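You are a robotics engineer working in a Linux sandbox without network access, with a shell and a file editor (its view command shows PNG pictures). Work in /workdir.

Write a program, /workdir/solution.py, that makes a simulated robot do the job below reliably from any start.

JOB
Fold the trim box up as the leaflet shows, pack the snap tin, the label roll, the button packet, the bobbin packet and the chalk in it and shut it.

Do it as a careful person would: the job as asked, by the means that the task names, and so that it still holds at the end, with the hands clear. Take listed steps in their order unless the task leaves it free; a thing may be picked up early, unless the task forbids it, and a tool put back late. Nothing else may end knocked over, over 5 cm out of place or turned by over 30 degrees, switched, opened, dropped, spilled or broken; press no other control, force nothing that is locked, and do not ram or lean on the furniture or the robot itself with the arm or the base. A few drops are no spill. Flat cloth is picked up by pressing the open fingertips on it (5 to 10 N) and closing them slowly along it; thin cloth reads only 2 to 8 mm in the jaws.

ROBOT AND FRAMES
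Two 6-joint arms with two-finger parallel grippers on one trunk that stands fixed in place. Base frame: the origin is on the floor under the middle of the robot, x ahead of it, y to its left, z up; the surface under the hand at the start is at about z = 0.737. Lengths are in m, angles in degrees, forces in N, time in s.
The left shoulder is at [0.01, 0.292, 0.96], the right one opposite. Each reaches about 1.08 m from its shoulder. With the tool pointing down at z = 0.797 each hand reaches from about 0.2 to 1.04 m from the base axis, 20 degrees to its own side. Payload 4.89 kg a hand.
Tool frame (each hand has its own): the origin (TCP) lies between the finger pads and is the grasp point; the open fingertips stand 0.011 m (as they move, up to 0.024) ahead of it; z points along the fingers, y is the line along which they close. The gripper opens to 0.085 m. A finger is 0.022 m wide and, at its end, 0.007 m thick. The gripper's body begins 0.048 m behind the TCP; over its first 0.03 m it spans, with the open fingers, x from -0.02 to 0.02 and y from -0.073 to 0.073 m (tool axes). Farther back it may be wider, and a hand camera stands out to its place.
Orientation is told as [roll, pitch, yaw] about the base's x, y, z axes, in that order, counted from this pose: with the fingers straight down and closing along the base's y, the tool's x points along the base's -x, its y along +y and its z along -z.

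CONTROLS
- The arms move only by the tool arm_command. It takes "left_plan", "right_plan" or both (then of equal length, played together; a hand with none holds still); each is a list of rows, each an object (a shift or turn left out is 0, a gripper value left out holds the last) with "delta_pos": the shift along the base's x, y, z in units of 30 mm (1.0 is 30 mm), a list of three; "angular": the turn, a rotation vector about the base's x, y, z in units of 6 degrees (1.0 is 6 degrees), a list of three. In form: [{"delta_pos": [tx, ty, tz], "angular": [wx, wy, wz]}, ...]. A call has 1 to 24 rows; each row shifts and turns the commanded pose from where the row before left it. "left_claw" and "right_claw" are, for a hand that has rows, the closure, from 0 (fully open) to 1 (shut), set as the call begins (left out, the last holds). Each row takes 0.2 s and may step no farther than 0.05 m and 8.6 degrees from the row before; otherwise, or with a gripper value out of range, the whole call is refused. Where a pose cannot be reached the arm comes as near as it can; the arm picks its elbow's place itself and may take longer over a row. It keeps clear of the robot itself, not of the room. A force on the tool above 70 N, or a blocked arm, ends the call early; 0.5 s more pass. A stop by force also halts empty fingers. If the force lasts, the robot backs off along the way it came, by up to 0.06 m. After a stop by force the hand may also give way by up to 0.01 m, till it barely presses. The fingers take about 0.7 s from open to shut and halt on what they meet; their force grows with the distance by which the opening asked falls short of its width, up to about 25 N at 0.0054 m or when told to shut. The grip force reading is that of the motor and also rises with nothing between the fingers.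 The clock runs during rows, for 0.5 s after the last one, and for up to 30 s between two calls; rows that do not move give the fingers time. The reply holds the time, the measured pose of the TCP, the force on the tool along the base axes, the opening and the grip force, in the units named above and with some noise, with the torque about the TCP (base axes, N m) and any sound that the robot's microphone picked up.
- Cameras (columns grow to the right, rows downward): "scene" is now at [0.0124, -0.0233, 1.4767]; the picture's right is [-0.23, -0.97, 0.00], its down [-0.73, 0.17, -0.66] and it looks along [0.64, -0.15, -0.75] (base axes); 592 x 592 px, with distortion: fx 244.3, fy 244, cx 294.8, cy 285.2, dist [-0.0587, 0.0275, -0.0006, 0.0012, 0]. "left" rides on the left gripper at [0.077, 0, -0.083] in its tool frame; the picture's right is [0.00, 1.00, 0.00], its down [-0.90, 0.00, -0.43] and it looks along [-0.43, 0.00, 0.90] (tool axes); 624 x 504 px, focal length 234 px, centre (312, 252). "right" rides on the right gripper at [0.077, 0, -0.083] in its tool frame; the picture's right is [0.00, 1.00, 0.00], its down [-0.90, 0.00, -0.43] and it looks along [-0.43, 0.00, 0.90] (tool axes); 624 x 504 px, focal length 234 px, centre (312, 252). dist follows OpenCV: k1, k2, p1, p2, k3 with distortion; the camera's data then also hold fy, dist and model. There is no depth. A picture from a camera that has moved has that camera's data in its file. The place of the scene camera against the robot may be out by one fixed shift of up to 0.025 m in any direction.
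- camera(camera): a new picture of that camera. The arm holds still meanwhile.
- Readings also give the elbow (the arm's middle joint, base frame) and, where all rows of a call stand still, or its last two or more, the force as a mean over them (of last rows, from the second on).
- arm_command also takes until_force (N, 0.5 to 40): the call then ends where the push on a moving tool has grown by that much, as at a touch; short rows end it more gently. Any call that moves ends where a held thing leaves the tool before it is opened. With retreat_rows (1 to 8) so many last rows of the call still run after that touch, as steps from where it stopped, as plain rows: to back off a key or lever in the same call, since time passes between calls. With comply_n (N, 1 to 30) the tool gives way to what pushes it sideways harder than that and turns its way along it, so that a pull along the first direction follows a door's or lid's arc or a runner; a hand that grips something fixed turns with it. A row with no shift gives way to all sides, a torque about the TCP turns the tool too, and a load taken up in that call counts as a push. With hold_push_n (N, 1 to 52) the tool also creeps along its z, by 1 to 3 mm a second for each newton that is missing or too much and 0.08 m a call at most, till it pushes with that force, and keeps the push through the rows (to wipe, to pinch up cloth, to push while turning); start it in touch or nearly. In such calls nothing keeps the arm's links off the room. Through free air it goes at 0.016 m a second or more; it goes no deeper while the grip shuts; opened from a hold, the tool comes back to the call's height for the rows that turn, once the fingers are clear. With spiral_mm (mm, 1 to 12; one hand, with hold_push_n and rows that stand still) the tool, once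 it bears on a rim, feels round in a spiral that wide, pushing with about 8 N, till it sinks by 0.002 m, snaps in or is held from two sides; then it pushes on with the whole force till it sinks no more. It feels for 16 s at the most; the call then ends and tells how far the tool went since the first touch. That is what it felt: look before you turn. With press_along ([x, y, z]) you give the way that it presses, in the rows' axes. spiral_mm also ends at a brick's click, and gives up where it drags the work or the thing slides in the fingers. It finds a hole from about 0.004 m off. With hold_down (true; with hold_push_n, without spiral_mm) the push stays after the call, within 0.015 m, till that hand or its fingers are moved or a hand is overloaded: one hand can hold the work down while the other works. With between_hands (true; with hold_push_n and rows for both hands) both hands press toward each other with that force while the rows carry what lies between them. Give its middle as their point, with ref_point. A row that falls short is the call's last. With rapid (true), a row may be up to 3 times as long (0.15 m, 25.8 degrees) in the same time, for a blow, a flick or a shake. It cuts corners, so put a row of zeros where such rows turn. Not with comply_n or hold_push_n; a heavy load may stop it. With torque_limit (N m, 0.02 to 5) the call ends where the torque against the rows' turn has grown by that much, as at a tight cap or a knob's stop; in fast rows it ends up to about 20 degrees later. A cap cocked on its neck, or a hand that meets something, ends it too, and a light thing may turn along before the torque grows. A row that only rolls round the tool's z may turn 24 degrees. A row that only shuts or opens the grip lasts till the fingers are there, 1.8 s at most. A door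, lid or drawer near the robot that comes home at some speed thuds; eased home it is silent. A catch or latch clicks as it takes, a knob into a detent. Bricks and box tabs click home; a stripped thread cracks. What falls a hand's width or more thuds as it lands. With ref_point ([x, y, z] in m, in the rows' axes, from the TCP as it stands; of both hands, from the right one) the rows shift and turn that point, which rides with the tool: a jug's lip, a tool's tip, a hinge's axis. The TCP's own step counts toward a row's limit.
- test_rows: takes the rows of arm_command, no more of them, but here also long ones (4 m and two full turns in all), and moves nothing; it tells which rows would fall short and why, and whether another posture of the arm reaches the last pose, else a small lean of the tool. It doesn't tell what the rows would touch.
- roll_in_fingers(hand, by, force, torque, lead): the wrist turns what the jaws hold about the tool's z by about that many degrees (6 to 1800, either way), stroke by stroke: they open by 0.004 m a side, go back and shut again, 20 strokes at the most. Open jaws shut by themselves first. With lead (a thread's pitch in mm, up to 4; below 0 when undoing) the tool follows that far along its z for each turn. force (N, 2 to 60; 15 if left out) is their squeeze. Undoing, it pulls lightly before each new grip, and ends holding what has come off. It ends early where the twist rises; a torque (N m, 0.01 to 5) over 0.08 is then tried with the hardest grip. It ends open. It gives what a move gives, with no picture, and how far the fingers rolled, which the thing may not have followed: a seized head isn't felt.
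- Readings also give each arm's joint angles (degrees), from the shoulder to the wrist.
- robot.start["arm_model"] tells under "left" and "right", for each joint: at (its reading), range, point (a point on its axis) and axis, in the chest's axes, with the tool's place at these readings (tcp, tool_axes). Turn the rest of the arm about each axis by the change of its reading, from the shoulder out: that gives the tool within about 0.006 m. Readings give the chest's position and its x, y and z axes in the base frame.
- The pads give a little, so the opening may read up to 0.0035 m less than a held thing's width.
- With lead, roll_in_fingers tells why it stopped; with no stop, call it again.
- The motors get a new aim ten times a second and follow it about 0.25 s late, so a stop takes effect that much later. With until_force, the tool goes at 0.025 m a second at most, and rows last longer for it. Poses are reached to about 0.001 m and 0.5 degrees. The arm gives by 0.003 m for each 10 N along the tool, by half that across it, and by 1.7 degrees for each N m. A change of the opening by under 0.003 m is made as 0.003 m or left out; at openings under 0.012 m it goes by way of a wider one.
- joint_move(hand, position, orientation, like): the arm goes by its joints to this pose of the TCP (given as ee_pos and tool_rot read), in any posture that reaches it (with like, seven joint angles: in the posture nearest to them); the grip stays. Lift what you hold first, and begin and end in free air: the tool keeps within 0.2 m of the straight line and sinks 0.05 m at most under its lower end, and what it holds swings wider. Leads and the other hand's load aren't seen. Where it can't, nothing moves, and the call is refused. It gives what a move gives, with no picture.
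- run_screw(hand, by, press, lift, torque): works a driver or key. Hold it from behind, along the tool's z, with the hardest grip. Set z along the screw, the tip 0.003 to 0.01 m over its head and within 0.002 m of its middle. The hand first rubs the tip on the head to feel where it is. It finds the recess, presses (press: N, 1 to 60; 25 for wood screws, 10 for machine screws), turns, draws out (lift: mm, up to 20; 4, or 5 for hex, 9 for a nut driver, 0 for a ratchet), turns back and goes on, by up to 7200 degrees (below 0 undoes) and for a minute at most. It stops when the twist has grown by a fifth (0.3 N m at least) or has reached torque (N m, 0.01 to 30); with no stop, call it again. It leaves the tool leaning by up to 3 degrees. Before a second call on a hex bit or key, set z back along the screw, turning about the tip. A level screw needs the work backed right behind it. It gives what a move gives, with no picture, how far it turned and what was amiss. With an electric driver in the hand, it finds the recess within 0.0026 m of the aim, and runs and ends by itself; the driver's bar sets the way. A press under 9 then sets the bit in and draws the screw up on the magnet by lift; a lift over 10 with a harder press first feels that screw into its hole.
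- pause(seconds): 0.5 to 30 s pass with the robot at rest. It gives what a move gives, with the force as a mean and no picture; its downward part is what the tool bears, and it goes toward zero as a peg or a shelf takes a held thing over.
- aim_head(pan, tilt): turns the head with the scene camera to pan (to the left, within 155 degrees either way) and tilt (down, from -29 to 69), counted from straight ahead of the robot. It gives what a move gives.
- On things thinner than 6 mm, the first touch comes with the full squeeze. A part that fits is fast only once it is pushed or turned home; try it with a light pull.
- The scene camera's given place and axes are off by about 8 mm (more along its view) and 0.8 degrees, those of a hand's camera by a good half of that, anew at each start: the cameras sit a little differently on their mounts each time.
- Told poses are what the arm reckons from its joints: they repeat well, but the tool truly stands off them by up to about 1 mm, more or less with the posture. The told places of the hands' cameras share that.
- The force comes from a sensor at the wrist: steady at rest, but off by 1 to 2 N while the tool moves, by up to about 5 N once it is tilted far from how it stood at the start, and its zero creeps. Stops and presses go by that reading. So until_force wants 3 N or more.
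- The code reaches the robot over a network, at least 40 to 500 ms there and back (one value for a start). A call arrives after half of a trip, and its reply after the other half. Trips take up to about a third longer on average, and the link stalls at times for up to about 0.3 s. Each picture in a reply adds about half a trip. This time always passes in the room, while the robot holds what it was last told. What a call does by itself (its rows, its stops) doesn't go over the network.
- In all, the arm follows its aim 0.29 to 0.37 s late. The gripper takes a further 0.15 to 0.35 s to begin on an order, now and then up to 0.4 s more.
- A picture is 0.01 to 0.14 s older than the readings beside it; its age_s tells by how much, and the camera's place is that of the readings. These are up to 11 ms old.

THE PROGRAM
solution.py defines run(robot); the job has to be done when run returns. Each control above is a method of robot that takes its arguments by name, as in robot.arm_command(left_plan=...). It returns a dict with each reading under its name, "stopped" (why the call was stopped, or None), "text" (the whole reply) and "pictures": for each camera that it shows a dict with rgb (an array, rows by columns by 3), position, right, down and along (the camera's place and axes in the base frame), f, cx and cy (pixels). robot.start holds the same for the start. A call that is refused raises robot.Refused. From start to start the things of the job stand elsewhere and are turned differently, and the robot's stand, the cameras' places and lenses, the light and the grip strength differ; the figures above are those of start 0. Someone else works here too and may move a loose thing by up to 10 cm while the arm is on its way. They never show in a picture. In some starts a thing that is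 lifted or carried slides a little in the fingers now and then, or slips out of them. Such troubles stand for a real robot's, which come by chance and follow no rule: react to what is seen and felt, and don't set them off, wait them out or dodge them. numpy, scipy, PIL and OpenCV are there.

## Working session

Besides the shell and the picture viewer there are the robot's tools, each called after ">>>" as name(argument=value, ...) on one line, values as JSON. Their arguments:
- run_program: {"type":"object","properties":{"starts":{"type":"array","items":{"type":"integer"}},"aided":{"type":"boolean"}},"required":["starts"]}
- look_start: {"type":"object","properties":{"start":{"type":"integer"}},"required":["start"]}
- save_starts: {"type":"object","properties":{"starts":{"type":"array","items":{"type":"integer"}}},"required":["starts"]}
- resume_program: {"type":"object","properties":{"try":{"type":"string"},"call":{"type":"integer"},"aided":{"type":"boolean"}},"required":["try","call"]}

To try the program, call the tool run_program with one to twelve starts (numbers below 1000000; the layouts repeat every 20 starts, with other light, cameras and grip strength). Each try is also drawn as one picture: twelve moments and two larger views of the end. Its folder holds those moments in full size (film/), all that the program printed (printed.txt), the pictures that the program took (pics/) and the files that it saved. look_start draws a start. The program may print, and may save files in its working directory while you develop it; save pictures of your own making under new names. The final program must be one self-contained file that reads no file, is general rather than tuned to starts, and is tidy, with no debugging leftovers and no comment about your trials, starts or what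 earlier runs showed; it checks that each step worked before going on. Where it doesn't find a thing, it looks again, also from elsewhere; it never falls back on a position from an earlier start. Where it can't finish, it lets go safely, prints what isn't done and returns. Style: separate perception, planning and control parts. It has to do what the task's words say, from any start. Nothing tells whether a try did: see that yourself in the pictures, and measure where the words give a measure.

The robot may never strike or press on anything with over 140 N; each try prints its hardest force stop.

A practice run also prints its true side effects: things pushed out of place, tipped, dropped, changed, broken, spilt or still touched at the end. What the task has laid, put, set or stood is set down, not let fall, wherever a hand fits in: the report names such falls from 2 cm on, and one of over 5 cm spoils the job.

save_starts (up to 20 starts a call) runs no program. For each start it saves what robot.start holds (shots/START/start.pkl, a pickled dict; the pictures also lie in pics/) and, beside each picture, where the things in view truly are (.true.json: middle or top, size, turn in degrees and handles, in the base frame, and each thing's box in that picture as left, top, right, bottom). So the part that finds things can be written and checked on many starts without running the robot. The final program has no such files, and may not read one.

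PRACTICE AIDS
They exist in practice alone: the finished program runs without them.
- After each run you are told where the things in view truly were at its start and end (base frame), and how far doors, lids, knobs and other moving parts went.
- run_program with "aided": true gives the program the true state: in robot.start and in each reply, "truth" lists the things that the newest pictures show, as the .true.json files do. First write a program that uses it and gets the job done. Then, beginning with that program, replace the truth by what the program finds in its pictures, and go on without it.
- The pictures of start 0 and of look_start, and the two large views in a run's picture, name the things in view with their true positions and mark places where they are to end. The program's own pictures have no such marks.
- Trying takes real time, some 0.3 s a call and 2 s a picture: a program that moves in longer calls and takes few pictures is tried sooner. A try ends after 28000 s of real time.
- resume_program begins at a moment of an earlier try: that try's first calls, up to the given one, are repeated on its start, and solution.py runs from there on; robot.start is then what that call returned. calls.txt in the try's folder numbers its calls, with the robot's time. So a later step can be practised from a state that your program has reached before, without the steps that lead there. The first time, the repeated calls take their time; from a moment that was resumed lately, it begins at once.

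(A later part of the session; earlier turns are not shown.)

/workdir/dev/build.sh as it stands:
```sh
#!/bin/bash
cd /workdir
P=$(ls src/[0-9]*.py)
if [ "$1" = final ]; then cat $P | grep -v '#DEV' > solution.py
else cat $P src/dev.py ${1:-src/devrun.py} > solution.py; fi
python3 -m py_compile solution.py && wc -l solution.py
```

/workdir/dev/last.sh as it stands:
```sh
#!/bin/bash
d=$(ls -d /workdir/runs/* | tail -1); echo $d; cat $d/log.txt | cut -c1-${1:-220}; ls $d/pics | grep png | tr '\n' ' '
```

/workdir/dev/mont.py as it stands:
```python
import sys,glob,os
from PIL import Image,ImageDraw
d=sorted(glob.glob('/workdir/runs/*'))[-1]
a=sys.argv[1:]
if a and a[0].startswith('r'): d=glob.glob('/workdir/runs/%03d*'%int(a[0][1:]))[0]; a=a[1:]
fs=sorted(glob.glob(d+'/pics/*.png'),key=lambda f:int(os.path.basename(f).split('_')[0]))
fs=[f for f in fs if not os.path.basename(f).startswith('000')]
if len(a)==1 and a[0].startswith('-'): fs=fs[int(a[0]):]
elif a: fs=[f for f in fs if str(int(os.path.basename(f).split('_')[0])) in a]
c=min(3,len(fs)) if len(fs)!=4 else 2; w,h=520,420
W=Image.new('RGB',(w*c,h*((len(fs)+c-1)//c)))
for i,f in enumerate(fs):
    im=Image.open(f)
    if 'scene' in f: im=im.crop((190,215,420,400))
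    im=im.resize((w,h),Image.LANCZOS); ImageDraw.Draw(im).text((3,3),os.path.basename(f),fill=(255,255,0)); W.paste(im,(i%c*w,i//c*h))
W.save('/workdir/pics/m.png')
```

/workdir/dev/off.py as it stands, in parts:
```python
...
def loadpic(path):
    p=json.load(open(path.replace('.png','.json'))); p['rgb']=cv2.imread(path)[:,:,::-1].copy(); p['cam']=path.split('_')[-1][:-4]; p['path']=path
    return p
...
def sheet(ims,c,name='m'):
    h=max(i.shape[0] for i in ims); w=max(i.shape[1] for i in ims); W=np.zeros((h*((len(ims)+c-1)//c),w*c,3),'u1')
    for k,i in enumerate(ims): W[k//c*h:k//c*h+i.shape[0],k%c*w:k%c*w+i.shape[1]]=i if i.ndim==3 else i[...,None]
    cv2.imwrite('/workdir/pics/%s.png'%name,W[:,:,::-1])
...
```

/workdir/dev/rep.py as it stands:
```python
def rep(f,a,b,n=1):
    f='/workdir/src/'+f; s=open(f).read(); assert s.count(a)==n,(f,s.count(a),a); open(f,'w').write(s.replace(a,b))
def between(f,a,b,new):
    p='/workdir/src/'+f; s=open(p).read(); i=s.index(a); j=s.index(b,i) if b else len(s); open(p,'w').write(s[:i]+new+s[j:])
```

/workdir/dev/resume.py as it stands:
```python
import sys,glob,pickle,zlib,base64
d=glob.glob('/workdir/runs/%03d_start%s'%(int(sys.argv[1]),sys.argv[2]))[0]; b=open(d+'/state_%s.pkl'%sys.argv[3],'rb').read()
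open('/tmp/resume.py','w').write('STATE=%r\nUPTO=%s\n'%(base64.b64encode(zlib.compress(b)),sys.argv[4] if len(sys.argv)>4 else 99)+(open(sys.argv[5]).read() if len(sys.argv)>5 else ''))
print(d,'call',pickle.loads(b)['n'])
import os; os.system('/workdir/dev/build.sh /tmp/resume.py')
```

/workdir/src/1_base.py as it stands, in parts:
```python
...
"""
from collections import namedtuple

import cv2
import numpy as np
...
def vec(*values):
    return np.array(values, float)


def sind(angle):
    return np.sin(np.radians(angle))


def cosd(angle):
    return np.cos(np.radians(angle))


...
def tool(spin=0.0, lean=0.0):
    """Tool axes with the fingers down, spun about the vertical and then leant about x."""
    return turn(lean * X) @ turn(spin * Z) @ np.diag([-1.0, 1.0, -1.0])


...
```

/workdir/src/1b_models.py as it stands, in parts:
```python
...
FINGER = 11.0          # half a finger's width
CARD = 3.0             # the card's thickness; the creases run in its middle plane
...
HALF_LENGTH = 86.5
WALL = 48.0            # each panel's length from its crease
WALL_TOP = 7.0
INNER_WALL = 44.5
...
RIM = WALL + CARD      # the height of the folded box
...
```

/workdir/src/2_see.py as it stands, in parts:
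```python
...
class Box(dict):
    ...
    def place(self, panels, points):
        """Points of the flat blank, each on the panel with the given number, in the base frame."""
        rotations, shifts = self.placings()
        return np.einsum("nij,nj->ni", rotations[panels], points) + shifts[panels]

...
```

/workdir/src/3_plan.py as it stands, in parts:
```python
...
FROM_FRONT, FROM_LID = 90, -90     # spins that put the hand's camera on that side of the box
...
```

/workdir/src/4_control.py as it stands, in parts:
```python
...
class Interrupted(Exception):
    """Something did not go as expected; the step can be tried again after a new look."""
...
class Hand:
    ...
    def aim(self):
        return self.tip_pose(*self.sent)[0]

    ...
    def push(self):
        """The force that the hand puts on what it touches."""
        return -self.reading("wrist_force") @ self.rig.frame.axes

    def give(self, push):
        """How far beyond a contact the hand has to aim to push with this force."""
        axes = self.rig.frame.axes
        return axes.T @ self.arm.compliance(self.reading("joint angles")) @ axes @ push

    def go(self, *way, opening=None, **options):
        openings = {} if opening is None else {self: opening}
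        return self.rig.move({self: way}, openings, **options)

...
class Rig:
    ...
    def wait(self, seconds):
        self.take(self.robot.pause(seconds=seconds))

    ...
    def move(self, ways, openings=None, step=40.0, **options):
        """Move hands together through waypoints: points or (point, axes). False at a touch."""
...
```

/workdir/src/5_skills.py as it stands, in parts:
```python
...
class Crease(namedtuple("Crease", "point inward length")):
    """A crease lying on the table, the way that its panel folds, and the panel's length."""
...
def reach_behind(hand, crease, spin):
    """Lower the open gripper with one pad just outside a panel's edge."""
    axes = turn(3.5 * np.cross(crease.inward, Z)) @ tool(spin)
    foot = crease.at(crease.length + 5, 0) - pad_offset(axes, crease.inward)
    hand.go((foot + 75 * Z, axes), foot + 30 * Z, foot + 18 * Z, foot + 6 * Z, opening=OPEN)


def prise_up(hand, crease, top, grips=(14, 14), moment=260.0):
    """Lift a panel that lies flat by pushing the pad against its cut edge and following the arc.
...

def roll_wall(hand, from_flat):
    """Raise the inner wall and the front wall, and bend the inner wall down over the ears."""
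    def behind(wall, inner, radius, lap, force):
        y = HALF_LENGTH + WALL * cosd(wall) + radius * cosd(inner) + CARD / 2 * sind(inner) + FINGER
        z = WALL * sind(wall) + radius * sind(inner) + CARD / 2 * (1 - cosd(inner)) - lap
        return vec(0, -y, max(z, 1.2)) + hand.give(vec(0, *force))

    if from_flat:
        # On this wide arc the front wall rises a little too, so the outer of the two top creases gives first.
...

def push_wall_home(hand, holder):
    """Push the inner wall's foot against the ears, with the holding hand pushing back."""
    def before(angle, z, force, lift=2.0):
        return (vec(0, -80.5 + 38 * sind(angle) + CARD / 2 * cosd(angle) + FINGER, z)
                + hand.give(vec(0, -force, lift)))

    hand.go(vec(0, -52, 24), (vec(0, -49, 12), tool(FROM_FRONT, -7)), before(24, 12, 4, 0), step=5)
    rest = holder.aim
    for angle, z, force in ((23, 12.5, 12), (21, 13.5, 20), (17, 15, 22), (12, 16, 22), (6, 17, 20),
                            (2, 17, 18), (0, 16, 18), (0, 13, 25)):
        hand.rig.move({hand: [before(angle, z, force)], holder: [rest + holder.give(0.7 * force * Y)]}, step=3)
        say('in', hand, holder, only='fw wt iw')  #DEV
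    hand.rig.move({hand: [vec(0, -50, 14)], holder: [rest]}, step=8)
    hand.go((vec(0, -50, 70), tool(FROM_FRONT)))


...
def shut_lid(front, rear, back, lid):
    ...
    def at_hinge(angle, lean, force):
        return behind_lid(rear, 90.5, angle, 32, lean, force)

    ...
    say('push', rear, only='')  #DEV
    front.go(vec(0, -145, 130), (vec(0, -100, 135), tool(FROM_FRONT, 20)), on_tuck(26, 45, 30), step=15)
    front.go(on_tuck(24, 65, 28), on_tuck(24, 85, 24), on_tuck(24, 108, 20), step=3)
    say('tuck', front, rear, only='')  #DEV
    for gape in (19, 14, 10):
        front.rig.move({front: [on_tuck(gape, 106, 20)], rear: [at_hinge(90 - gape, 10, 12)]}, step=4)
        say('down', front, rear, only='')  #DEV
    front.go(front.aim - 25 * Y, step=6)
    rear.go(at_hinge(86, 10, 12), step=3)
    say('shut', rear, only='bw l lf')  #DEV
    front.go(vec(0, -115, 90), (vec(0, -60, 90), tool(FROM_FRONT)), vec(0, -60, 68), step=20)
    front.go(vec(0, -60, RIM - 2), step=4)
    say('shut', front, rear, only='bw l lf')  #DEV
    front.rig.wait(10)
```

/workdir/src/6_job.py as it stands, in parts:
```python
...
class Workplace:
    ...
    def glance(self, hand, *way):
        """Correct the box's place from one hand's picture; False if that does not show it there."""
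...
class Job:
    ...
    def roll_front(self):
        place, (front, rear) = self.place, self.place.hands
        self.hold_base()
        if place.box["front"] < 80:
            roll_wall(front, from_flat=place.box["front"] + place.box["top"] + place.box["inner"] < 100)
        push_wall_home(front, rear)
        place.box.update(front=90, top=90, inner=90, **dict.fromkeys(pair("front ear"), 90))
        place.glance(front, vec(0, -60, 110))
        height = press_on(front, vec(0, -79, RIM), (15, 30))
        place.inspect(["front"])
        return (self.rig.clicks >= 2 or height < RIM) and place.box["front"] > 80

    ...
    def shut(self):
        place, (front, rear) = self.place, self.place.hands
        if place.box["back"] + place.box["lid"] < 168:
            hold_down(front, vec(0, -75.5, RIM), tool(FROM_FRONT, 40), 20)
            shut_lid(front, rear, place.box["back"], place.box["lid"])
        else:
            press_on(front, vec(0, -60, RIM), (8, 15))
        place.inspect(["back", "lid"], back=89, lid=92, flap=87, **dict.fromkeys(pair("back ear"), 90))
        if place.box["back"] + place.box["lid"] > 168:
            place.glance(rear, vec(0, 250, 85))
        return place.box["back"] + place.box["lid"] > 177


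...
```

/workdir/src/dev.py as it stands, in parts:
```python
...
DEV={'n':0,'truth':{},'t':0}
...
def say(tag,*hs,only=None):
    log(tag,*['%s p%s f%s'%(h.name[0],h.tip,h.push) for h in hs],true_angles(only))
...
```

```bash
cd /workdir
cat > /tmp/ed.py <<'E'
exec(open('/workdir/dev/rep.py').read())
between('src/5_skills.py','def roll_wall(','def push_wall_home(','''def behind_inner_wall(hand, wall, inner, radius, lap=0.0, force=None):
    """Where the shut fingers push on the inner wall, given the slopes of the front and inner wall."""
    y = HALF_LENGTH + WALL * cosd(wall) + radius * cosd(inner) + CARD / 2 * sind(inner) + FINGER
    z = WALL * sind(wall) + radius * sind(inner) + CARD / 2 * (1 - cosd(inner)) - lap
    return vec(0, -y, max(z, 1.2)) + hand.give(vec(0, *force or (3 * sind(inner), 3 * cosd(inner))))


def raise_front_wall(hand):
    """Lift the inner wall off the table and push it on till the front wall stays half up."""
    # On this wide arc the front wall rises a little too, so the outer of the two top creases gives first.
    arc = Crease(-(HALF_LENGTH + WALL + WALL_TOP + INNER_WALL - 70) * Y, Y, 70)
    reach_behind(hand, arc, 0)
    prise_up(hand, arc, 46, grips=(14, 7), moment=200)
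    hand.go(hand.aim + 40 * Z, vec(0, -205, 60), (vec(0, -205, 35), tool(FROM_FRONT)), opening=0)
    hand.go(vec(0, -205, 2), step=12)
    say('A0', hand, only='fw wt iw')  #DEV
    behind = partial(behind_inner_wall, hand)
    hand.go(behind(1, 10, 51.5, 7, (4, 0)), behind(4, 22, 51.5, 7, (6, 0)), behind(7, 35, 51.5, 7, (8, -1)),
            behind(9, 50, 51, 7, (8, -3)), step=6)
    say('A1', hand, only='fw wt iw')  #DEV
    if hand.push[1] < 2:
        raise Interrupted("the inner wall slipped off the finger")
    hand.go(behind(8, 70, 50, 7, (6, -3)), behind(4, 90, 43, 0, (6, -3)),
            behind(35, 105, 42), behind(60, 125, 42), behind(80, 148, 36), step=8)
    say('A2', hand, only='fw wt iw')  #DEV
    hand.rig.wait(3)
    hand.go(behind(55, 110, 36), vec(0, -165, 75), step=15)


def roll_inner_wall(hand):
    """Hold the front wall upright till its crease has set, and bend the inner wall down over the ears."""
    behind = partial(behind_inner_wall, hand)
    hand.go((vec(0, -165, hand.aim[2]), tool(FROM_FRONT)), vec(0, -165, 36), opening=0)
    say('A3', hand, only='fw wt iw')  #DEV
    hand.go(vec(0, -130, 36), behind(90, 90, 0, 12, (7, 0)), step=8)
    hand.rig.wait(10)
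    say('A4', hand, only='fw wt iw lfe rfe')  #DEV
    hand.go(behind(88, 90, 0), behind(88, 140, 10), behind(88, 150, 22), behind(88, 160, 34), behind(87, 170, 42),
            behind(86, 180, 42), step=8)
    say('B', hand, only='fw wt iw lfe rfe')  #DEV
    for y, z in ((-57, 46), (-55, 42), (-54, 36), (-55, 28)):
        hand.go(vec(0, y, z), step=5)
        say('down', hand, only='fw wt iw')  #DEV
        if hand.push[2] < -45:
            raise Interrupted("the inner wall does not bend down")


''')
rep('src/1_base.py','from collections import namedtuple\n','from collections import namedtuple\nfrom functools import partial\n')
rep('src/6_job.py','''        if place.box["front"] < 80:
            roll_wall(front, from_flat=place.box["front"] + place.box["top"] + place.box["inner"] < 100)
''','''        if place.box["front"] < 25:
            raise_front_wall(front)
        if place.box["front"] < 80:
            roll_inner_wall(front)
''')
E
cat dev/rep.py; python3 /tmp/ed.py; python3 dev/resume.py 47 102 3 4
```

```text
def rep(f,a,b,n=1):
    f='/workdir/src/'+f; s=open(f).read(); assert s.count(a)==n,(f,s.count(a),a); open(f,'w').write(s.replace(a,b))
def between(f,a,b,new):
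    p='/workdir/src/'+f; s=open(p).read(); i=s.index(a); j=s.index(b,i) if b else len(s); open(p,'w').write(s[:i]+new+s[j:])
1913 solution.py
/workdir/runs/047_start102 call 121Traceback (most recent call last):
  File "/tmp/ed.py", line 2, in <module>
    between('src/5_skills.py','def roll_wall(','def push_wall_home(','''def behind_inner_wall(hand, wall, inner, radius, lap=0.0, force=None):
    ~~~~~~~^^^^^^^^^^^^^^^^^^^^^^^^^^^^^^^^^^^^^^^^^^^^^^^^^^^^^^^^^^^^^^^^^^^^^^^^^^^^^^^^^^^^^^^^^^^^^^^^^^^^^^^^^^^^^^^^^^^^^^^^^^^^^^^^^^^
        """Where the shut fingers push on the inner wall, given the slopes of the front and inner wall."""
        ^^^^^^^^^^^^^^^^^^^^^^^^^^^^^^^^^^^^^^^^^^^^^^^^^^^^^^^^^^^^^^^^^^^^^^^^^^^^^^^^^^^^^^^^^^^^^^^^^^
    ...<44 lines>...
    
    
    ''')
    ^^^^
  File "<string>", line 4, in between
FileNotFoundError: [Errno 2] No such file or directory: '/workdir/src/src/5_skills.py'
```

```bash
cd /workdir && sed -i "s#'src/#'#" /tmp/ed.py && python3 /tmp/ed.py; python3 dev/resume.py 47 102 3 4
```

```text
1929 solution.py
/workdir/runs/047_start102 call 121
```

>>> resume_program(try="runs/047_start102", call=121, aided=true)

```text
start 102: the program ran to its end; ended at 455 s after 104 calls; force stops 0; side effects: none; picture: runs/048_start102/film.png
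truly, at the start (base frame, m): trim box middle [0.584, -0.109, 0.737], turned -20.0 degrees; snap tin middle [0.495, -0.381, 0.745], turned 94.0 degrees; trim box inside top [0.584, -0.107, 0.738], turned -20.0 degrees; label roll middle [0.668, 0.364, 0.745], turned -176.0 degrees; button packet middle [0.407, -0.339, 0.745], turned -57.0 degrees; bobbin packet middle [0.788, -0.352, 0.746], turned -9.0 degrees; chalk middle [0.895, 0.278, 0.744], turned 126.0 degrees; trim box inner wall middle [0.527, -0.264, 0.737], turned to 0.0 degrees (shut 90.0, open 0.0); trim box wall top middle [0.537, -0.239, 0.737], turned to -0.0 degrees (shut 90.0, open 0.0); trim box right front ear middle [0.654, -0.254, 0.737], turned to -0.0 degrees (shut 90.0, open 0.0); trim box front wall middle [0.546, -0.213, 0.737], turned to -0.0 degrees (shut 90.0, open 0.0); trim box left lid wing middle [0.559, 0.133, 0.737], turned to 0.0 degrees (shut 90.0, open 0.0); trim box left back ear middle [0.513, 0.034, 0.737], turned to 0.0 degrees (shut 90.0, open 0.0); trim box lid middle [0.657, 0.095, 0.737], turned to 0.0 degrees (shut 90.0, open 0.0); trim box left front ear middle [0.437, -0.175, 0.737], turned to -0.0 degrees (shut 90.0, open 0.0); trim box lid flap middle [0.692, 0.189, 0.737], turned to 0.0 degrees (shut 90.0, open 0.0)
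truly, at the end (base frame, m): trim box middle [0.601, -0.12, 0.737], turned -1.0 degrees; snap tin middle [0.495, -0.381, 0.745], turned 94.0 degrees; trim box inside top [0.601, -0.119, 0.738], turned -1.0 degrees; label roll middle [0.668, 0.364, 0.745], turned -176.0 degrees; button packet middle [0.446, -0.49, 0.745], turned -57.0 degrees; bobbin packet middle [0.788, -0.352, 0.746], turned -9.0 degrees; chalk middle [0.895, 0.278, 0.744], turned 126.0 degrees; trim box wall top middle [0.599, -0.204, 0.785], turned to 90.4 degrees (shut 90.0, open 0.0); trim box front wall middle [0.599, -0.207, 0.761], turned to 89.4 degrees (shut 90.0, open 0.0)
truly, parts that move: trim box inner wall turns from 90 (shut) to 0 (open) degrees: 0 at the start, -1.1 to 108.7 on the way, 88.7 at the end; trim box wall top turns from 90 (shut) to 0 (open) degrees: -0 at the start, -0.1 to 98.3 on the way, 90.4 at the end; trim box right front ear turns from 90 (shut) to 0 (open) degrees: -0 at the start, -40.9 to 148.3 on the way, 89.6 at the end; trim box front wall turns from 90 (shut) to 0 (open) degrees: -0 at the start, -0 to 91.6 on the way, 89.4 at the end; trim box left lid wing turns from 90 (shut) to 0 (open) degrees: 0 at the start, 0 to 0.1 on the way, 0.1 at the end; trim box left back ear turns from 90 (shut) to 0 (open) degrees: 0 at the start, -45.5 to 0 on the way, -22.5 at the end; trim box lid turns from 90 (shut) to 0 (open) degrees: 0 at the start, -0.1 to 0 on the way, -0 at the end; trim box left front ear turns from 90 (shut) to 0 (open) degrees: -0 at the start, -45.6 to 147.9 on the way, 89.6 at the end
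Trying again to roll the front wall over and lock it: the inner wall does not bend down.
The box is folded, packed and shut.
```

```bash
cd /workdir && dev/last.sh | grep -v lift | cut -c1-150
```

```text
/workdir/runs/048_start102
121   box 603 -98 -1.4 err[-0.5 -0.9 -0.4 -0.1]  ns=87/86 nfe=81/79 nbe=-22/? fs=86/85 ffe=81/79 fbe=-18/?
121 ===== roll the front wall over and lock it t=233
123 hold l p[ 0.5 45.2  8.1] f[ -1.7   2.  -43.8] 
125   fit 148 0.00
125   box 602 -98 -1.4 err[-0.8 -1.1 -0.4 -0.1]  nbe=-22/-22 fbe=-18/-19
128   edge -0.6 floor -0.4 [-0.5 13.7 -0.7]
141 A0 r p[  -0.5 -204.9    1.6] f[ 0.5  0.2 -0.2]  iw=-1 wt=10
142 A1 r p[   0.1 -178.4   39.6] f[-0.5  6.4 -2.4]  iw=12 wt=33 fw=5
143 A2 r p[ -0.5 -75.3  68.7] f[ 0.4  1.2 -2.3]  iw=9 wt=73 fw=69
146 A3 r p[  -0.7 -163.9   35.6] f[ 0.5  0.1 -0.1]  iw=2 wt=40 fw=36
148 A4 r p[ -0.6 -96.5  37.7] f[ 0.1  3.6 -0.4]  wt=39 iw=1 fw=90 lfe=94 rfe=95
149 B r p[ -0.7 -59.5  53.8] f[  0.1   5.4 -10.8]  iw=34 wt=54 fw=92 lfe=101 rfe=101
150 down r p[ -0.4 -58.   53.1] f[  3.6   7.8 -16.5]  iw=33 wt=56 fw=92
151 down r p[ -0.1 -57.2  52.6] f[  4.4  11.3 -23.9]  iw=32 wt=59 fw=92
152 down r p[ -0.  -56.8  51.9] f[  8.6  15.  -37.9]  iw=30 wt=62 fw=91
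153 down r p[  0.2 -57.   51.1] f[ 12.7  13.8 -53.9]  iw=28 wt=66 fw=91
153 MISHAP the inner wall does not bend down
159   fit 333 0.00
159   box 601 -122 -1.8 err[-0.7 -1.3 -0.4 -0.3]  front=54/52 top=27/47 inner=43/17 ns=90/90 nfe=81/87 fs=89/89 ffe=81/86
162   things snap t:0,1,0 label :4,-2,0 button:0,1,0 bobbin:-0,1,1 chalk:-2,-4,-6
166   fit 312 0.00
166   box 601 -122 -1.8 err[-0.5 -1.1 -0.4 -0.3] 
166 ===== roll the front wall over and lock it t=330
166 set aside button packet right [ 0.  0. -1.] 46.18803103141129
171   things button:-0,0,0
174 gripped w41.3 r p[ 406.5 -339.   739.6] f[0.  0.  0.1] 
174   route [-188. -223.   38.] [-144. -372.   38.]
176    STOP stopped in row 8 (right hand): the force on the tool changed by as much as was asked; the commanded pose now l [ 0.1  0.2 -0.4]
176   set down [-0.5  0.  -0.5] [ 0.1  0.2 -0.4] 41.300000000000004
180   things button:0,-0,0
184   fit 298 0.00
184   box 601 -122 -1.8 err[-0.5 -1.2 -0.4 -0.3] 
186 hold l p[ 0.3 44.8  7.9] f[ -2.   1. -43.] 
188   fit 133 0.00
188   box 601 -121 -1.7 err[-0.6  0.2 -0.1 -0. ] 
189 A3 r p[   0.7 -164.7   35.4] f[ 0.   0.  -0.3]  wt=47 iw=17 fw=52
191 A4 r p[  1.3 -98.   37.2] f[ 1.1  6.6 -3. ]  wt=47 fw=90 iw=17 rfe=90 lfe=90
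192 B r p[  1.  -58.2  50.7] f[ 0.6  0.4 -4.3]  iw=22 wt=74 fw=90 rfe=90 lfe=90
193 down r p[  1.4 -56.4  46.7] f[ 0.7  1.  -5.1]  iw=23 wt=85 fw=90
194 down r p[  1.4 -54.6  43.3] f[ 0.3  0.2 -6.5]  iw=27 wt=90 fw=90
195 down r p[  1.6 -52.8  37.8] f[-0.3 -0.4 -5.7]  iw=31 wt=96 fw=90
196 down r p[  1.7 -53.1  29.8] f[-0.  -2.7 -6.8]  iw=44 wt=98 fw=90
198 in r p[  1.8 -53.5  11.8] f[ 1.  -8.1 -0.2] l p[-0.1 44.4  8.2] f[ -0.4   6.6 -42.9]  iw=62 wt=97 fw=89
199 in r p[  1.8 -54.2  12. ] f[  0.7 -18.6  -0.3] l p[-0.2 44.3  8.3] f[  1.4  12.8 -42.8]  iw=63 wt=96 fw=89
200 in r p[  1.6 -55.4  13.8] f[ -0.2 -23.    0.2] l p[-0.2 44.2  8.3] f[  1.1  15.6 -42.7]  iw=65 wt=94 fw=89
201 in r p[  1.9 -60.   14.9] f[  0.7 -19.1   0.5] l p[-0.1 44.1  8.3] f[  0.8  16.1 -42.8]  iw=86 wt=81 fw=89
202 in r p[  1.8 -62.9  15.4] f[  0.1 -19.    0.1] l p[-0.2 44.   8.3] f[  1.4  13.3 -43. ]  iw=97 wt=74 fw=89
203 in r p[  1.6 -66.3  15.4] f[ -2.2 -16.9   0.4] l p[-0.2 44.   8.3] f[  1.2  13.9 -42.7]  iw=107 wt=70 fw=90
204 in r p[  2.  -68.2  15.5] f[  0.6 -14.1   0.2] l p[-0.2 44.   8.3] f[  1.3  12.7 -43.3]  iw=109 wt=71 fw=90
205 in r p[  2.  -68.2  15.5] f[  2.8 -21.3  -3.9] l p[-0.1 44.   8.4] f[  0.8  18.6 -42.2]  iw=108 wt=73 fw=90
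209    sync right [ 1.7  0.7 -1.1] [-0.4  0.1  0. ]
210   fit 117 0.00
210   box 601 -121 -1.6 err[-0.8  0.4 -0.4 -0.2]  front=89/90 top=90/79 inner=90/100 nfe=90/? ffe=90/90
213    heard click, click
213 press r p[  0.2 -79.1  50.8] f[ -1.4  -2.4 -13.7]  wt=81 iw=98 fw=90
214 press r p[  0.3 -78.8  49.8] f[ -0.4  -1.8 -27.4]  wt=90 iw=89 fw=89
220   fit 332 0.00
220   box 600 -122 -1.8 err[-0.8 -1.2 -0.1 -0.3]  top=90/90 inner=90/89 nfe=90/90
225 END t=454 cpu=3  wt=90 fw=89
155_right.png 193_right.png 194_left.png 197_scene.png 200_right.png 201_left.png 207_right.png 217_right.png 220_right.png 221_left.png 225_right.png
```

```bash
cd /workdir && cat > /tmp/ed.py <<'E'
exec(open('/workdir/dev/rep.py').read())
between('5_skills.py','    hand.go(vec(0, -130, 36), behind(90, 90','        hand.go(vec(0, y, z), step=5)','''    hand.go(vec(0, -130, 36), behind(88, 90, 0, 12, (6, 0)), step=8)
    hand.rig.wait(10)
    say('A4', hand, only='fw wt iw lfe rfe')  #DEV
    hand.go(vec(0, -135, 36), vec(0, -135, 75), step=15)
    hand.go(*[behind(wall, inner, 42) for wall, inner in ((60, 115), (75, 145), (82, 160), (84, 170), (84, 180))], step=8)
    say('B', hand, only='fw wt iw lfe rfe')  #DEV
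    for y, z in ((-58, 46), (-56, 42), (-55, 36), (-55, 28)):
''')
E
python3 /tmp/ed.py; python3 dev/resume.py 47 102 3 4
```

```text
1929 solution.py
/workdir/runs/047_start102 call 121
```

>>> resume_program(try="runs/047_start102", call=121, aided=true)

```text
start 102: the program ran to its end; ended at 361 s after 62 calls; force stops 0; side effects: none; picture: runs/049_start102/film.png
truly, at the start (base frame, m): trim box middle [0.584, -0.109, 0.737], turned -20.0 degrees; snap tin middle [0.495, -0.381, 0.745], turned 94.0 degrees; trim box inside top [0.584, -0.107, 0.738], turned -20.0 degrees; label roll middle [0.668, 0.364, 0.745], turned -176.0 degrees; button packet middle [0.407, -0.339, 0.745], turned -57.0 degrees; bobbin packet middle [0.788, -0.352, 0.746], turned -9.0 degrees; chalk middle [0.895, 0.278, 0.744], turned 126.0 degrees; trim box inner wall middle [0.527, -0.264, 0.737], turned to 0.0 degrees (shut 90.0, open 0.0); trim box wall top middle [0.537, -0.239, 0.737], turned to -0.0 degrees (shut 90.0, open 0.0); trim box right front ear middle [0.654, -0.254, 0.737], turned to -0.0 degrees (shut 90.0, open 0.0); trim box front wall middle [0.546, -0.213, 0.737], turned to -0.0 degrees (shut 90.0, open 0.0); trim box left lid wing middle [0.559, 0.133, 0.737], turned to 0.0 degrees (shut 90.0, open 0.0); trim box left back ear middle [0.513, 0.034, 0.737], turned to 0.0 degrees (shut 90.0, open 0.0); trim box lid middle [0.657, 0.095, 0.737], turned to 0.0 degrees (shut 90.0, open 0.0); trim box left front ear middle [0.437, -0.175, 0.737], turned to -0.0 degrees (shut 90.0, open 0.0); trim box lid flap middle [0.692, 0.189, 0.737], turned to 0.0 degrees (shut 90.0, open 0.0)
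truly, at the end (base frame, m): trim box middle [0.602, -0.096, 0.737], turned -1.0 degrees; snap tin middle [0.495, -0.381, 0.745], turned 94.0 degrees; trim box inside top [0.602, -0.095, 0.739], turned -1.0 degrees; label roll middle [0.668, 0.364, 0.745], turned -176.0 degrees; button packet middle [0.407, -0.339, 0.745], turned -57.0 degrees; bobbin packet middle [0.788, -0.352, 0.746], turned -9.0 degrees; chalk middle [0.895, 0.278, 0.744], turned 126.0 degrees; trim box wall top middle [0.6, -0.18, 0.785], turned to 90.5 degrees (shut 90.0, open 0.0)
truly, parts that move: trim box inner wall turns from 90 (shut) to 0 (open) degrees: 0 at the start, -1 to 108.7 on the way, 88.7 at the end; trim box wall top turns from 90 (shut) to 0 (open) degrees: -0 at the start, -0.1 to 99 on the way, 90.5 at the end; trim box right front ear turns from 90 (shut) to 0 (open) degrees: -0 at the start, -0 to 97.3 on the way, 89.6 at the end; trim box front wall turns from 90 (shut) to 0 (open) degrees: -0 at the start, -0 to 90.7 on the way, 89.4 at the end; trim box left lid wing turns from 90 (shut) to 0 (open) degrees: 0 at the start, 0 to 0 on the way, 0 at the end; trim box left back ear turns from 90 (shut) to 0 (open) degrees: 0 at the start, -22.5 to 0 on the way, -22.5 at the end; trim box lid turns from 90 (shut) to 0 (open) degrees: 0 at the start, 0 to 0 on the way, -0 at the end; trim box left front ear turns from 90 (shut) to 0 (open) degrees: -0 at the start, -0 to 96.2 on the way, 89.6 at the end
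The box is folded, packed and shut.
```

```bash
cd /workdir && dev/last.sh | grep -v lift | cut -c1-150 | tail -n +7
```

```text
128   edge -0.5 floor -0.7 [-0.4 12.9 -2.8]
141 A0 r p[   0.5 -204.7    1.9] f[ 0.3  0.3 -0.2]  iw=-1 wt=12
142 A1 r p[   0.1 -178.1   39.8] f[-0.2  5.5 -1.5]  iw=10 wt=32 fw=8
143 A2 r p[ -0.8 -75.   68.1] f[-1.   1.7 -2. ]  iw=9 wt=77 fw=66
146 A3 r p[  -1.1 -163.5   36.2] f[0.3 0.3 0.2]  iw=2 wt=42 fw=35
148 A4 r p[ -0.3 -98.2  37.3] f[ 0.5  3.  -0.9]  wt=41 iw=1 fw=88 lfe=92 rfe=92
150 B r p[ -1.2 -58.6  51.1] f[ 1.1  0.6 -5.8]  iw=10 wt=83 fw=87 lfe=94 rfe=95
151 down r p[ -0.9 -56.5  49.4] f[ 2.6  0.2 -8.5]  iw=9 wt=86 fw=90
152 down r p[ -0.8 -55.6  46.6] f[  3.2   2.5 -12.1]  iw=9 wt=95 fw=91
153 down r p[  0.2 -53.7  43.1] f[  2.1   0.9 -16.3]  iw=17 wt=98 fw=91
154 down r p[ -0.4 -52.4  31. ] f[-0.4 -3.6 -7.5]  wt=99 iw=45 fw=91
156 in r p[ -0.5 -52.7  13.2] f[  0.5 -10.1  -1.1] l p[ 0.7 46.7  8.2] f[  0.3   4.8 -43.3]  iw=61 wt=98 fw=89
157 in r p[ -0.6 -52.9  13.2] f[ -0.8 -18.4   1.9] l p[ 0.7 46.6  8.3] f[ -0.8  11.3 -43.6]  iw=62 wt=97 fw=89
158 in r p[ -0.7 -54.3  14.3] f[ -1.  -25.6   3.2] l p[ 0.6 46.4  8.3] f[  1.4  14.1 -43.8]  iw=66 wt=94 fw=89
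159 in r p[ -0.7 -59.2  15.2] f[ -0.5 -20.9   2. ] l p[ 0.6 46.2  8.3] f[  1.3  14.4 -43.3]  iw=88 wt=80 fw=89
160 in r p[ -0.7 -62.6  15.4] f[ -0.5 -19.9   3.2] l p[ 0.7 46.1  8.3] f[ -1.4  14.1 -43.1]  iw=101 wt=72 fw=89
161 in r p[ -0.8 -65.5  15.6] f[ -0.8 -17.    4. ] l p[ 0.4 45.9  8.4] f[ -0.6  11.2 -43. ]  iw=108 wt=70 fw=90
162 in r p[ -0.5 -66.7  15.6] f[ -0.6 -16.1   2.4] l p[ 0.4 45.9  8.4] f[ -0.9  11.5 -43. ]  iw=109 wt=71 fw=90
163 in r p[ -0.5 -66.9  15.5] f[  1.2 -21.   -4.2] l p[ 0.4 45.9  8.4] f[  0.8  16.4 -43.1]  iw=108 wt=73 fw=90
168   fit 134 0.00
168   box 602 -96 -1.5 err[-0.7  0.3 -0.4 -0.2]  front=89/90 top=90/80 inner=90/99 ns=92/91 nfe=90/90 fs=92/91 ffe=90/90
171    heard click, click
171 press r p[  0.1 -79.   50.3] f[ -0.8   0.6 -13.6]  wt=84 iw=95 fw=90
172 press r p[  0.3 -79.1  49.6] f[ -0.2  -1.6 -27.6]  wt=90 iw=89 fw=89
178   fit 337 0.00
178   box 602 -97 -1.5 err[-0.6 -0.9 -0.4 -0.2]  top=90/90 inner=90/89
183 END t=360 cpu=1  wt=90
155_right.png 203_right.png 213_right.png 214_left.png 220_scene.png 
```

```bash
cd /workdir && cat > /tmp/ed.py <<'E'
exec(open('/workdir/dev/rep.py').read())
rep('5_skills.py','behind(88, 90, 0, 12, (6, 0)), step=8)\n    hand.rig.wait(10)','behind(86, 90, 0, 12, (6, 0)), step=8)\n    hand.rig.wait(8)')
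between('5_skills.py','def raise_front_wall(','    hand.go(vec(0, -205, 2), step=12)','''def raise_front_wall(hand, slope):
    """Lift the inner wall from the slope that it has, and push it on till the front wall stays half up."""
    if slope < 15:
        # On this wide arc the front wall rises a little too, so the outer of the two top creases gives first.
        arc = Crease(-(HALF_LENGTH + WALL + WALL_TOP + INNER_WALL - 70) * Y, Y, 70)
        reach_behind(hand, arc, 0)
        prise_up(hand, arc, 46, grips=(14, 7), moment=200)
    hand.go(hand.aim + 40 * Z, vec(0, -205, hand.aim[2] + 55), (vec(0, -205, 35), tool(FROM_FRONT)), opening=0)
''')
rep('5_skills.py','    if hand.push[1] < 2:\n','    if hand.push[1] < 2 and slope < 25:\n')
rep('6_job.py','raise_front_wall(front)','raise_front_wall(front, place.box["front"] + place.box["top"] + place.box["inner"])')
E
python3 /tmp/ed.py; python3 dev/mont.py r47 604 605 608 616
```

```text
Traceback (most recent call last):
  File "/workdir/dev/mont.py", line 11, in <module>
    W=Image.new('RGB',(w*c,h*((len(fs)+c-1)//c)))
                              ~~~~~~~~~~~~~^^~
ZeroDivisionError: integer division or modulo by zero
```

View /workdir/pics/m.png

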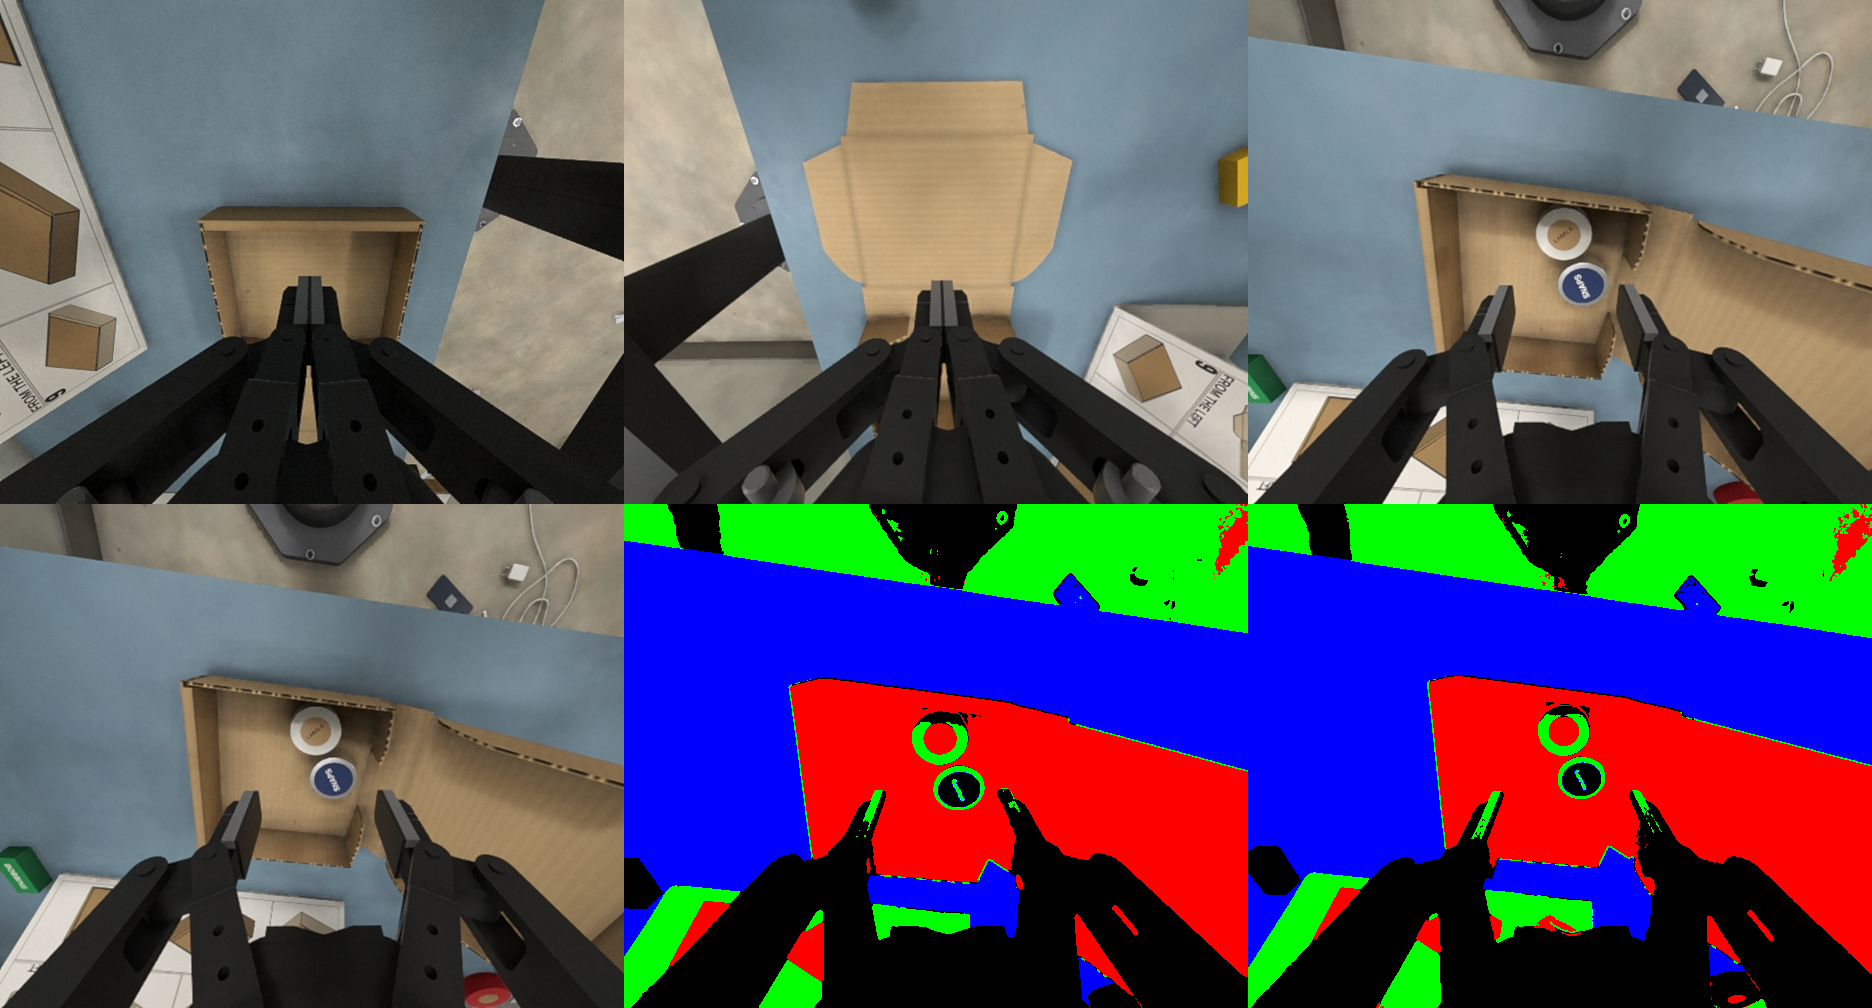

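```bash
cd /workdir && python3 - <<'E'
exec(open('dev/off.py').read())
d='runs/047_start101/pics/'
sheet([cv2.resize(loadpic(d+f)['rgb'],None,fx=.7,fy=.7,interpolation=cv2.INTER_AREA) for f in ('604_right.png','605_left.png','608_left.png')],3)
E
```

```text
(no output)
```

View /workdir/pics/m.png

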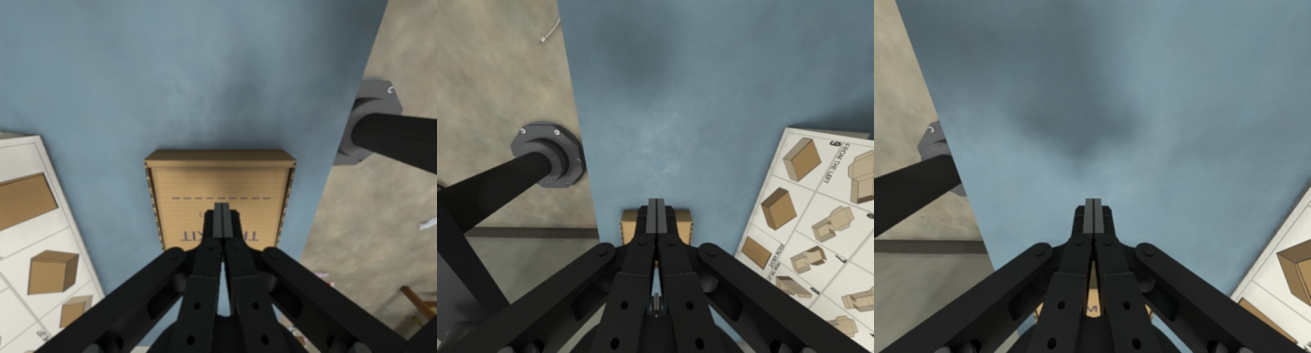

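```bash
cd /workdir && cat > /tmp/ed.py <<'E'
exec(open('/workdir/dev/rep.py').read())
rep('5_skills.py','''    rear.go(at_hinge(86, 10, 12), step=3)
''','')
rep('5_skills.py','''    front.go(vec(0, -60, RIM - 2), step=4)
    say('shut', front, rear, only='bw l lf')  #DEV
''','''    say('shut', front, rear, only='bw l lf')  #DEV
    front.go(vec(0, -60, RIM + 5), step=4)
    front.rig.move({front: [vec(0, -60, RIM - 2.5)], rear: [rear.tip + 4 * Z]}, step=3)
    say('shut', front, rear, only='bw l lf')  #DEV
''')
rep('6_job.py','place.glance(rear, vec(0, 250, 85))','place.glance(rear, (vec(20, 130, 100), tool(0, -30)))')
E
python3 /tmp/ed.py; python3 dev/resume.py 47 101 9
```

```text
1931 solution.py
/workdir/runs/047_start101 call 427
```

>>> resume_program(try="runs/047_start101", call=427, aided=true)

```text
start 101: the program ran to its end; ended at 926 s after 36 calls; force stops 0; side effects: none; picture: runs/050_start101/film.png
truly, at the start (base frame, m): trim box middle [0.811, -0.01, 0.732], turned 6.0 degrees; snap tin middle [0.791, -0.304, 0.74], turned -26.0 degrees; trim box inside top [0.811, -0.009, 0.734], turned 6.0 degrees; label roll middle [0.883, 0.436, 0.741], turned -41.0 degrees; button packet middle [0.896, -0.273, 0.741], turned 79.0 degrees; bobbin packet middle [0.99, -0.317, 0.741], turned -125.0 degrees; chalk middle [0.935, 0.339, 0.739], turned 171.0 degrees; trim box left lid wing middle [0.685, 0.198, 0.732], turned to 0.0 degrees (shut 90.0, open 0.0); trim box lid flap middle [0.78, 0.306, 0.732], turned to 0.0 degrees (shut 90.0, open 0.0); trim box lid middle [0.79, 0.205, 0.732], turned to 0.0 degrees (shut 90.0, open 0.0); trim box left back ear middle [0.685, 0.088, 0.732], turned to 0.0 degrees (shut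 90.0, open 0.0); trim box back wall middle [0.8, 0.1, 0.732], turned to -0.0 degrees (shut 90.0, open 0.0); trim box right lid wing middle [0.895, 0.218, 0.732], turned to 0.0 degrees (shut 90.0, open 0.0); trim box right back ear middle [0.915, 0.111, 0.732], turned to 0.0 degrees (shut 90.0, open 0.0); trim box left front ear middle [0.707, -0.133, 0.732], turned to -0.0 degrees (shut 90.0, open 0.0); trim box left side middle [0.696, -0.022, 0.732], turned to 0.0 degrees (shut 90.0, open 0.0)
truly, at the end (base frame, m): 
truly, parts that move: trim box left lid wing turns from 90 (shut) to 0 (open) degrees: 0 at the start, 0 to 157.3 on the way, 93.7 at the end; trim box lid flap turns from 90 (shut) to 0 (open) degrees: 0 at the start, 0 to 114.2 on the way, 86.7 at the end; trim box lid turns from 90 (shut) to 0 (open) degrees: 0 at the start, 0 to 92.9 on the way, 92.9 at the end; trim box left back ear turns from 90 (shut) to 0 (open) degrees: 0 at the start, -54.5 to 157 on the way, 89.4 at the end; trim box back wall turns from 90 (shut) to 0 (open) degrees: -0 at the start, -0.1 to 90.6 on the way, 87.4 at the end; trim box right lid wing turns from 90 (shut) to 0 (open) degrees: 0 at the start, 0 to 156.5 on the way, 93.2 at the end; trim box right back ear turns from 90 (shut) to 0 (open) degrees: 0 at the start, -59.2 to 156.9 on the way, 89.4 at the end; trim box left front ear turns from 90 (shut) to 0 (open) degrees: -0 at the start, -54.5 to 149.2 on the way, 89.6 at the end
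The box is folded, packed and shut.
```

```bash
cd /workdir && dev/last.sh | cut -c1-170 | tail -n +2; python3 dev/mont.py -2
```

```text
427   box 746 0 -0.3 err[-0.1  0.7 -0.4  0. ]  front=90/89 top=89/90 inner=90/89 back=39/38 flap=57/55 ns=90/89 nfe=90/? nbe=83/85 nw=96/? fs=90/90 ffe=90/? fbe=84/85 fw=
427 ===== shut the lid t=840
429 hold r p[  0.1 -75.5  57.4] f[ -0.9   0.7 -16.7] 
434 push r p[  0.1 -75.6  57.4] f[ -0.8   1.  -17.1] l p[-0.1 89.  74.3] f[-0.1 -2.8 -0.5] 
435 push r p[  0.  -75.8  57.4] f[  1.1   1.9 -17.7] l p[-0.2 78.2 71. ] f[-0.4 -4.4 -1. ] 
436 push r p[  0.  -75.3  57.4] f[  2.2   1.9 -17.5] l p[-0.2 70.8 65.3] f[-0.1 -2.9 -3.5] 
438 push l p[-0.1 67.5 60.6] f[ 1.3 -0.9 -4.4] 
440 tuck r p[  0.7 -77.9  94. ] f[ 1.   3.7 -0.8] l p[ 0.1 68.8 60.8] f[ 1.4 -4.3 -5.4] 
441 down r p[  0.7 -81.8  79.7] f[ 0.5  4.9 -1.2] l p[ 0.2 67.5 57.9] f[  0.5  -4.3 -10.4] 
442 down r p[  0.6 -84.   66.3] f[-0.4  4.1 -0.6] l p[ 0.1 66.6 55.5] f[  0.8  -3.1 -10.5] 
443 down r p[  0.5 -84.9  55.5] f[-0.8  4.2 -1.1] l p[-0.1 66.5 53.7] f[  0.9  -3.6 -12. ] 
444 shut l p[-0.1 66.  53.6] f[  0.7  -2.4 -11.9]  lf=94 bw=89 l=81
445 shut r p[ -0.1 -60.   69.4] f[ 0.2 -1.  -1. ] l p[ 0.1 65.5 53.2] f[ -0.2  -0.8 -11. ]  lf=94 bw=90 l=83
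447 shut r p[  0.2 -60.1  50.5] f[ 0.7  0.1 -1.6] l p[ 0.  65.6 56.4] f[ 0.2  0.  -0.2]  lf=87 bw=87 l=93
454   fit 252 0.00
454   box 746 -1 -0.4 err[ 0.2  0.6 -0.4 -0.4]  back=94/? lid=92/93 flap=87/87 nfe=90/90 nbe=90/? nw=96/94 ffe=90/90 fbe=90/? fw=95/93
457   fit 212 0.00
457   box 747 0 -0.6 err[ 1.2  1.4 -0.4 -0.3]  back=93/87 nbe=90/89 fbe=90/89
463 END t=925 cpu=2 
509_right.png 510_left.png 513_left.png 519_scene.png 
```

View /workdir/pics/m.png

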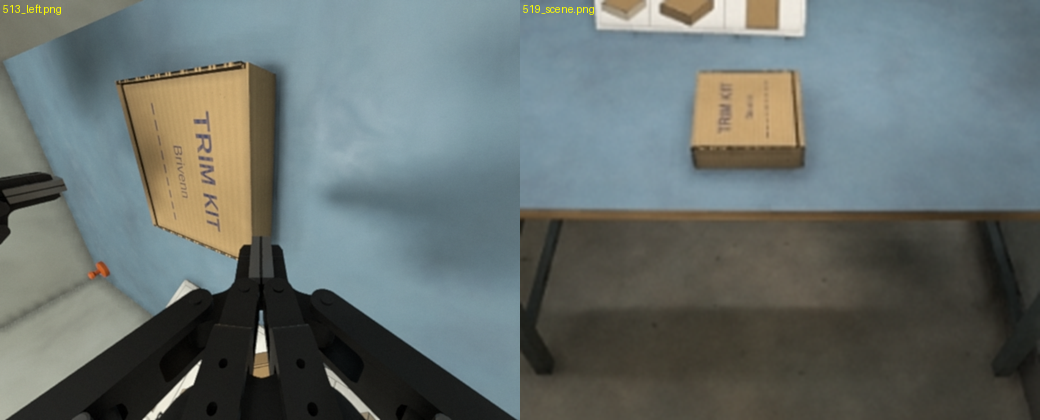

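```bash
cd /workdir && dev/build.sh
```

```text
1929 solution.py
```

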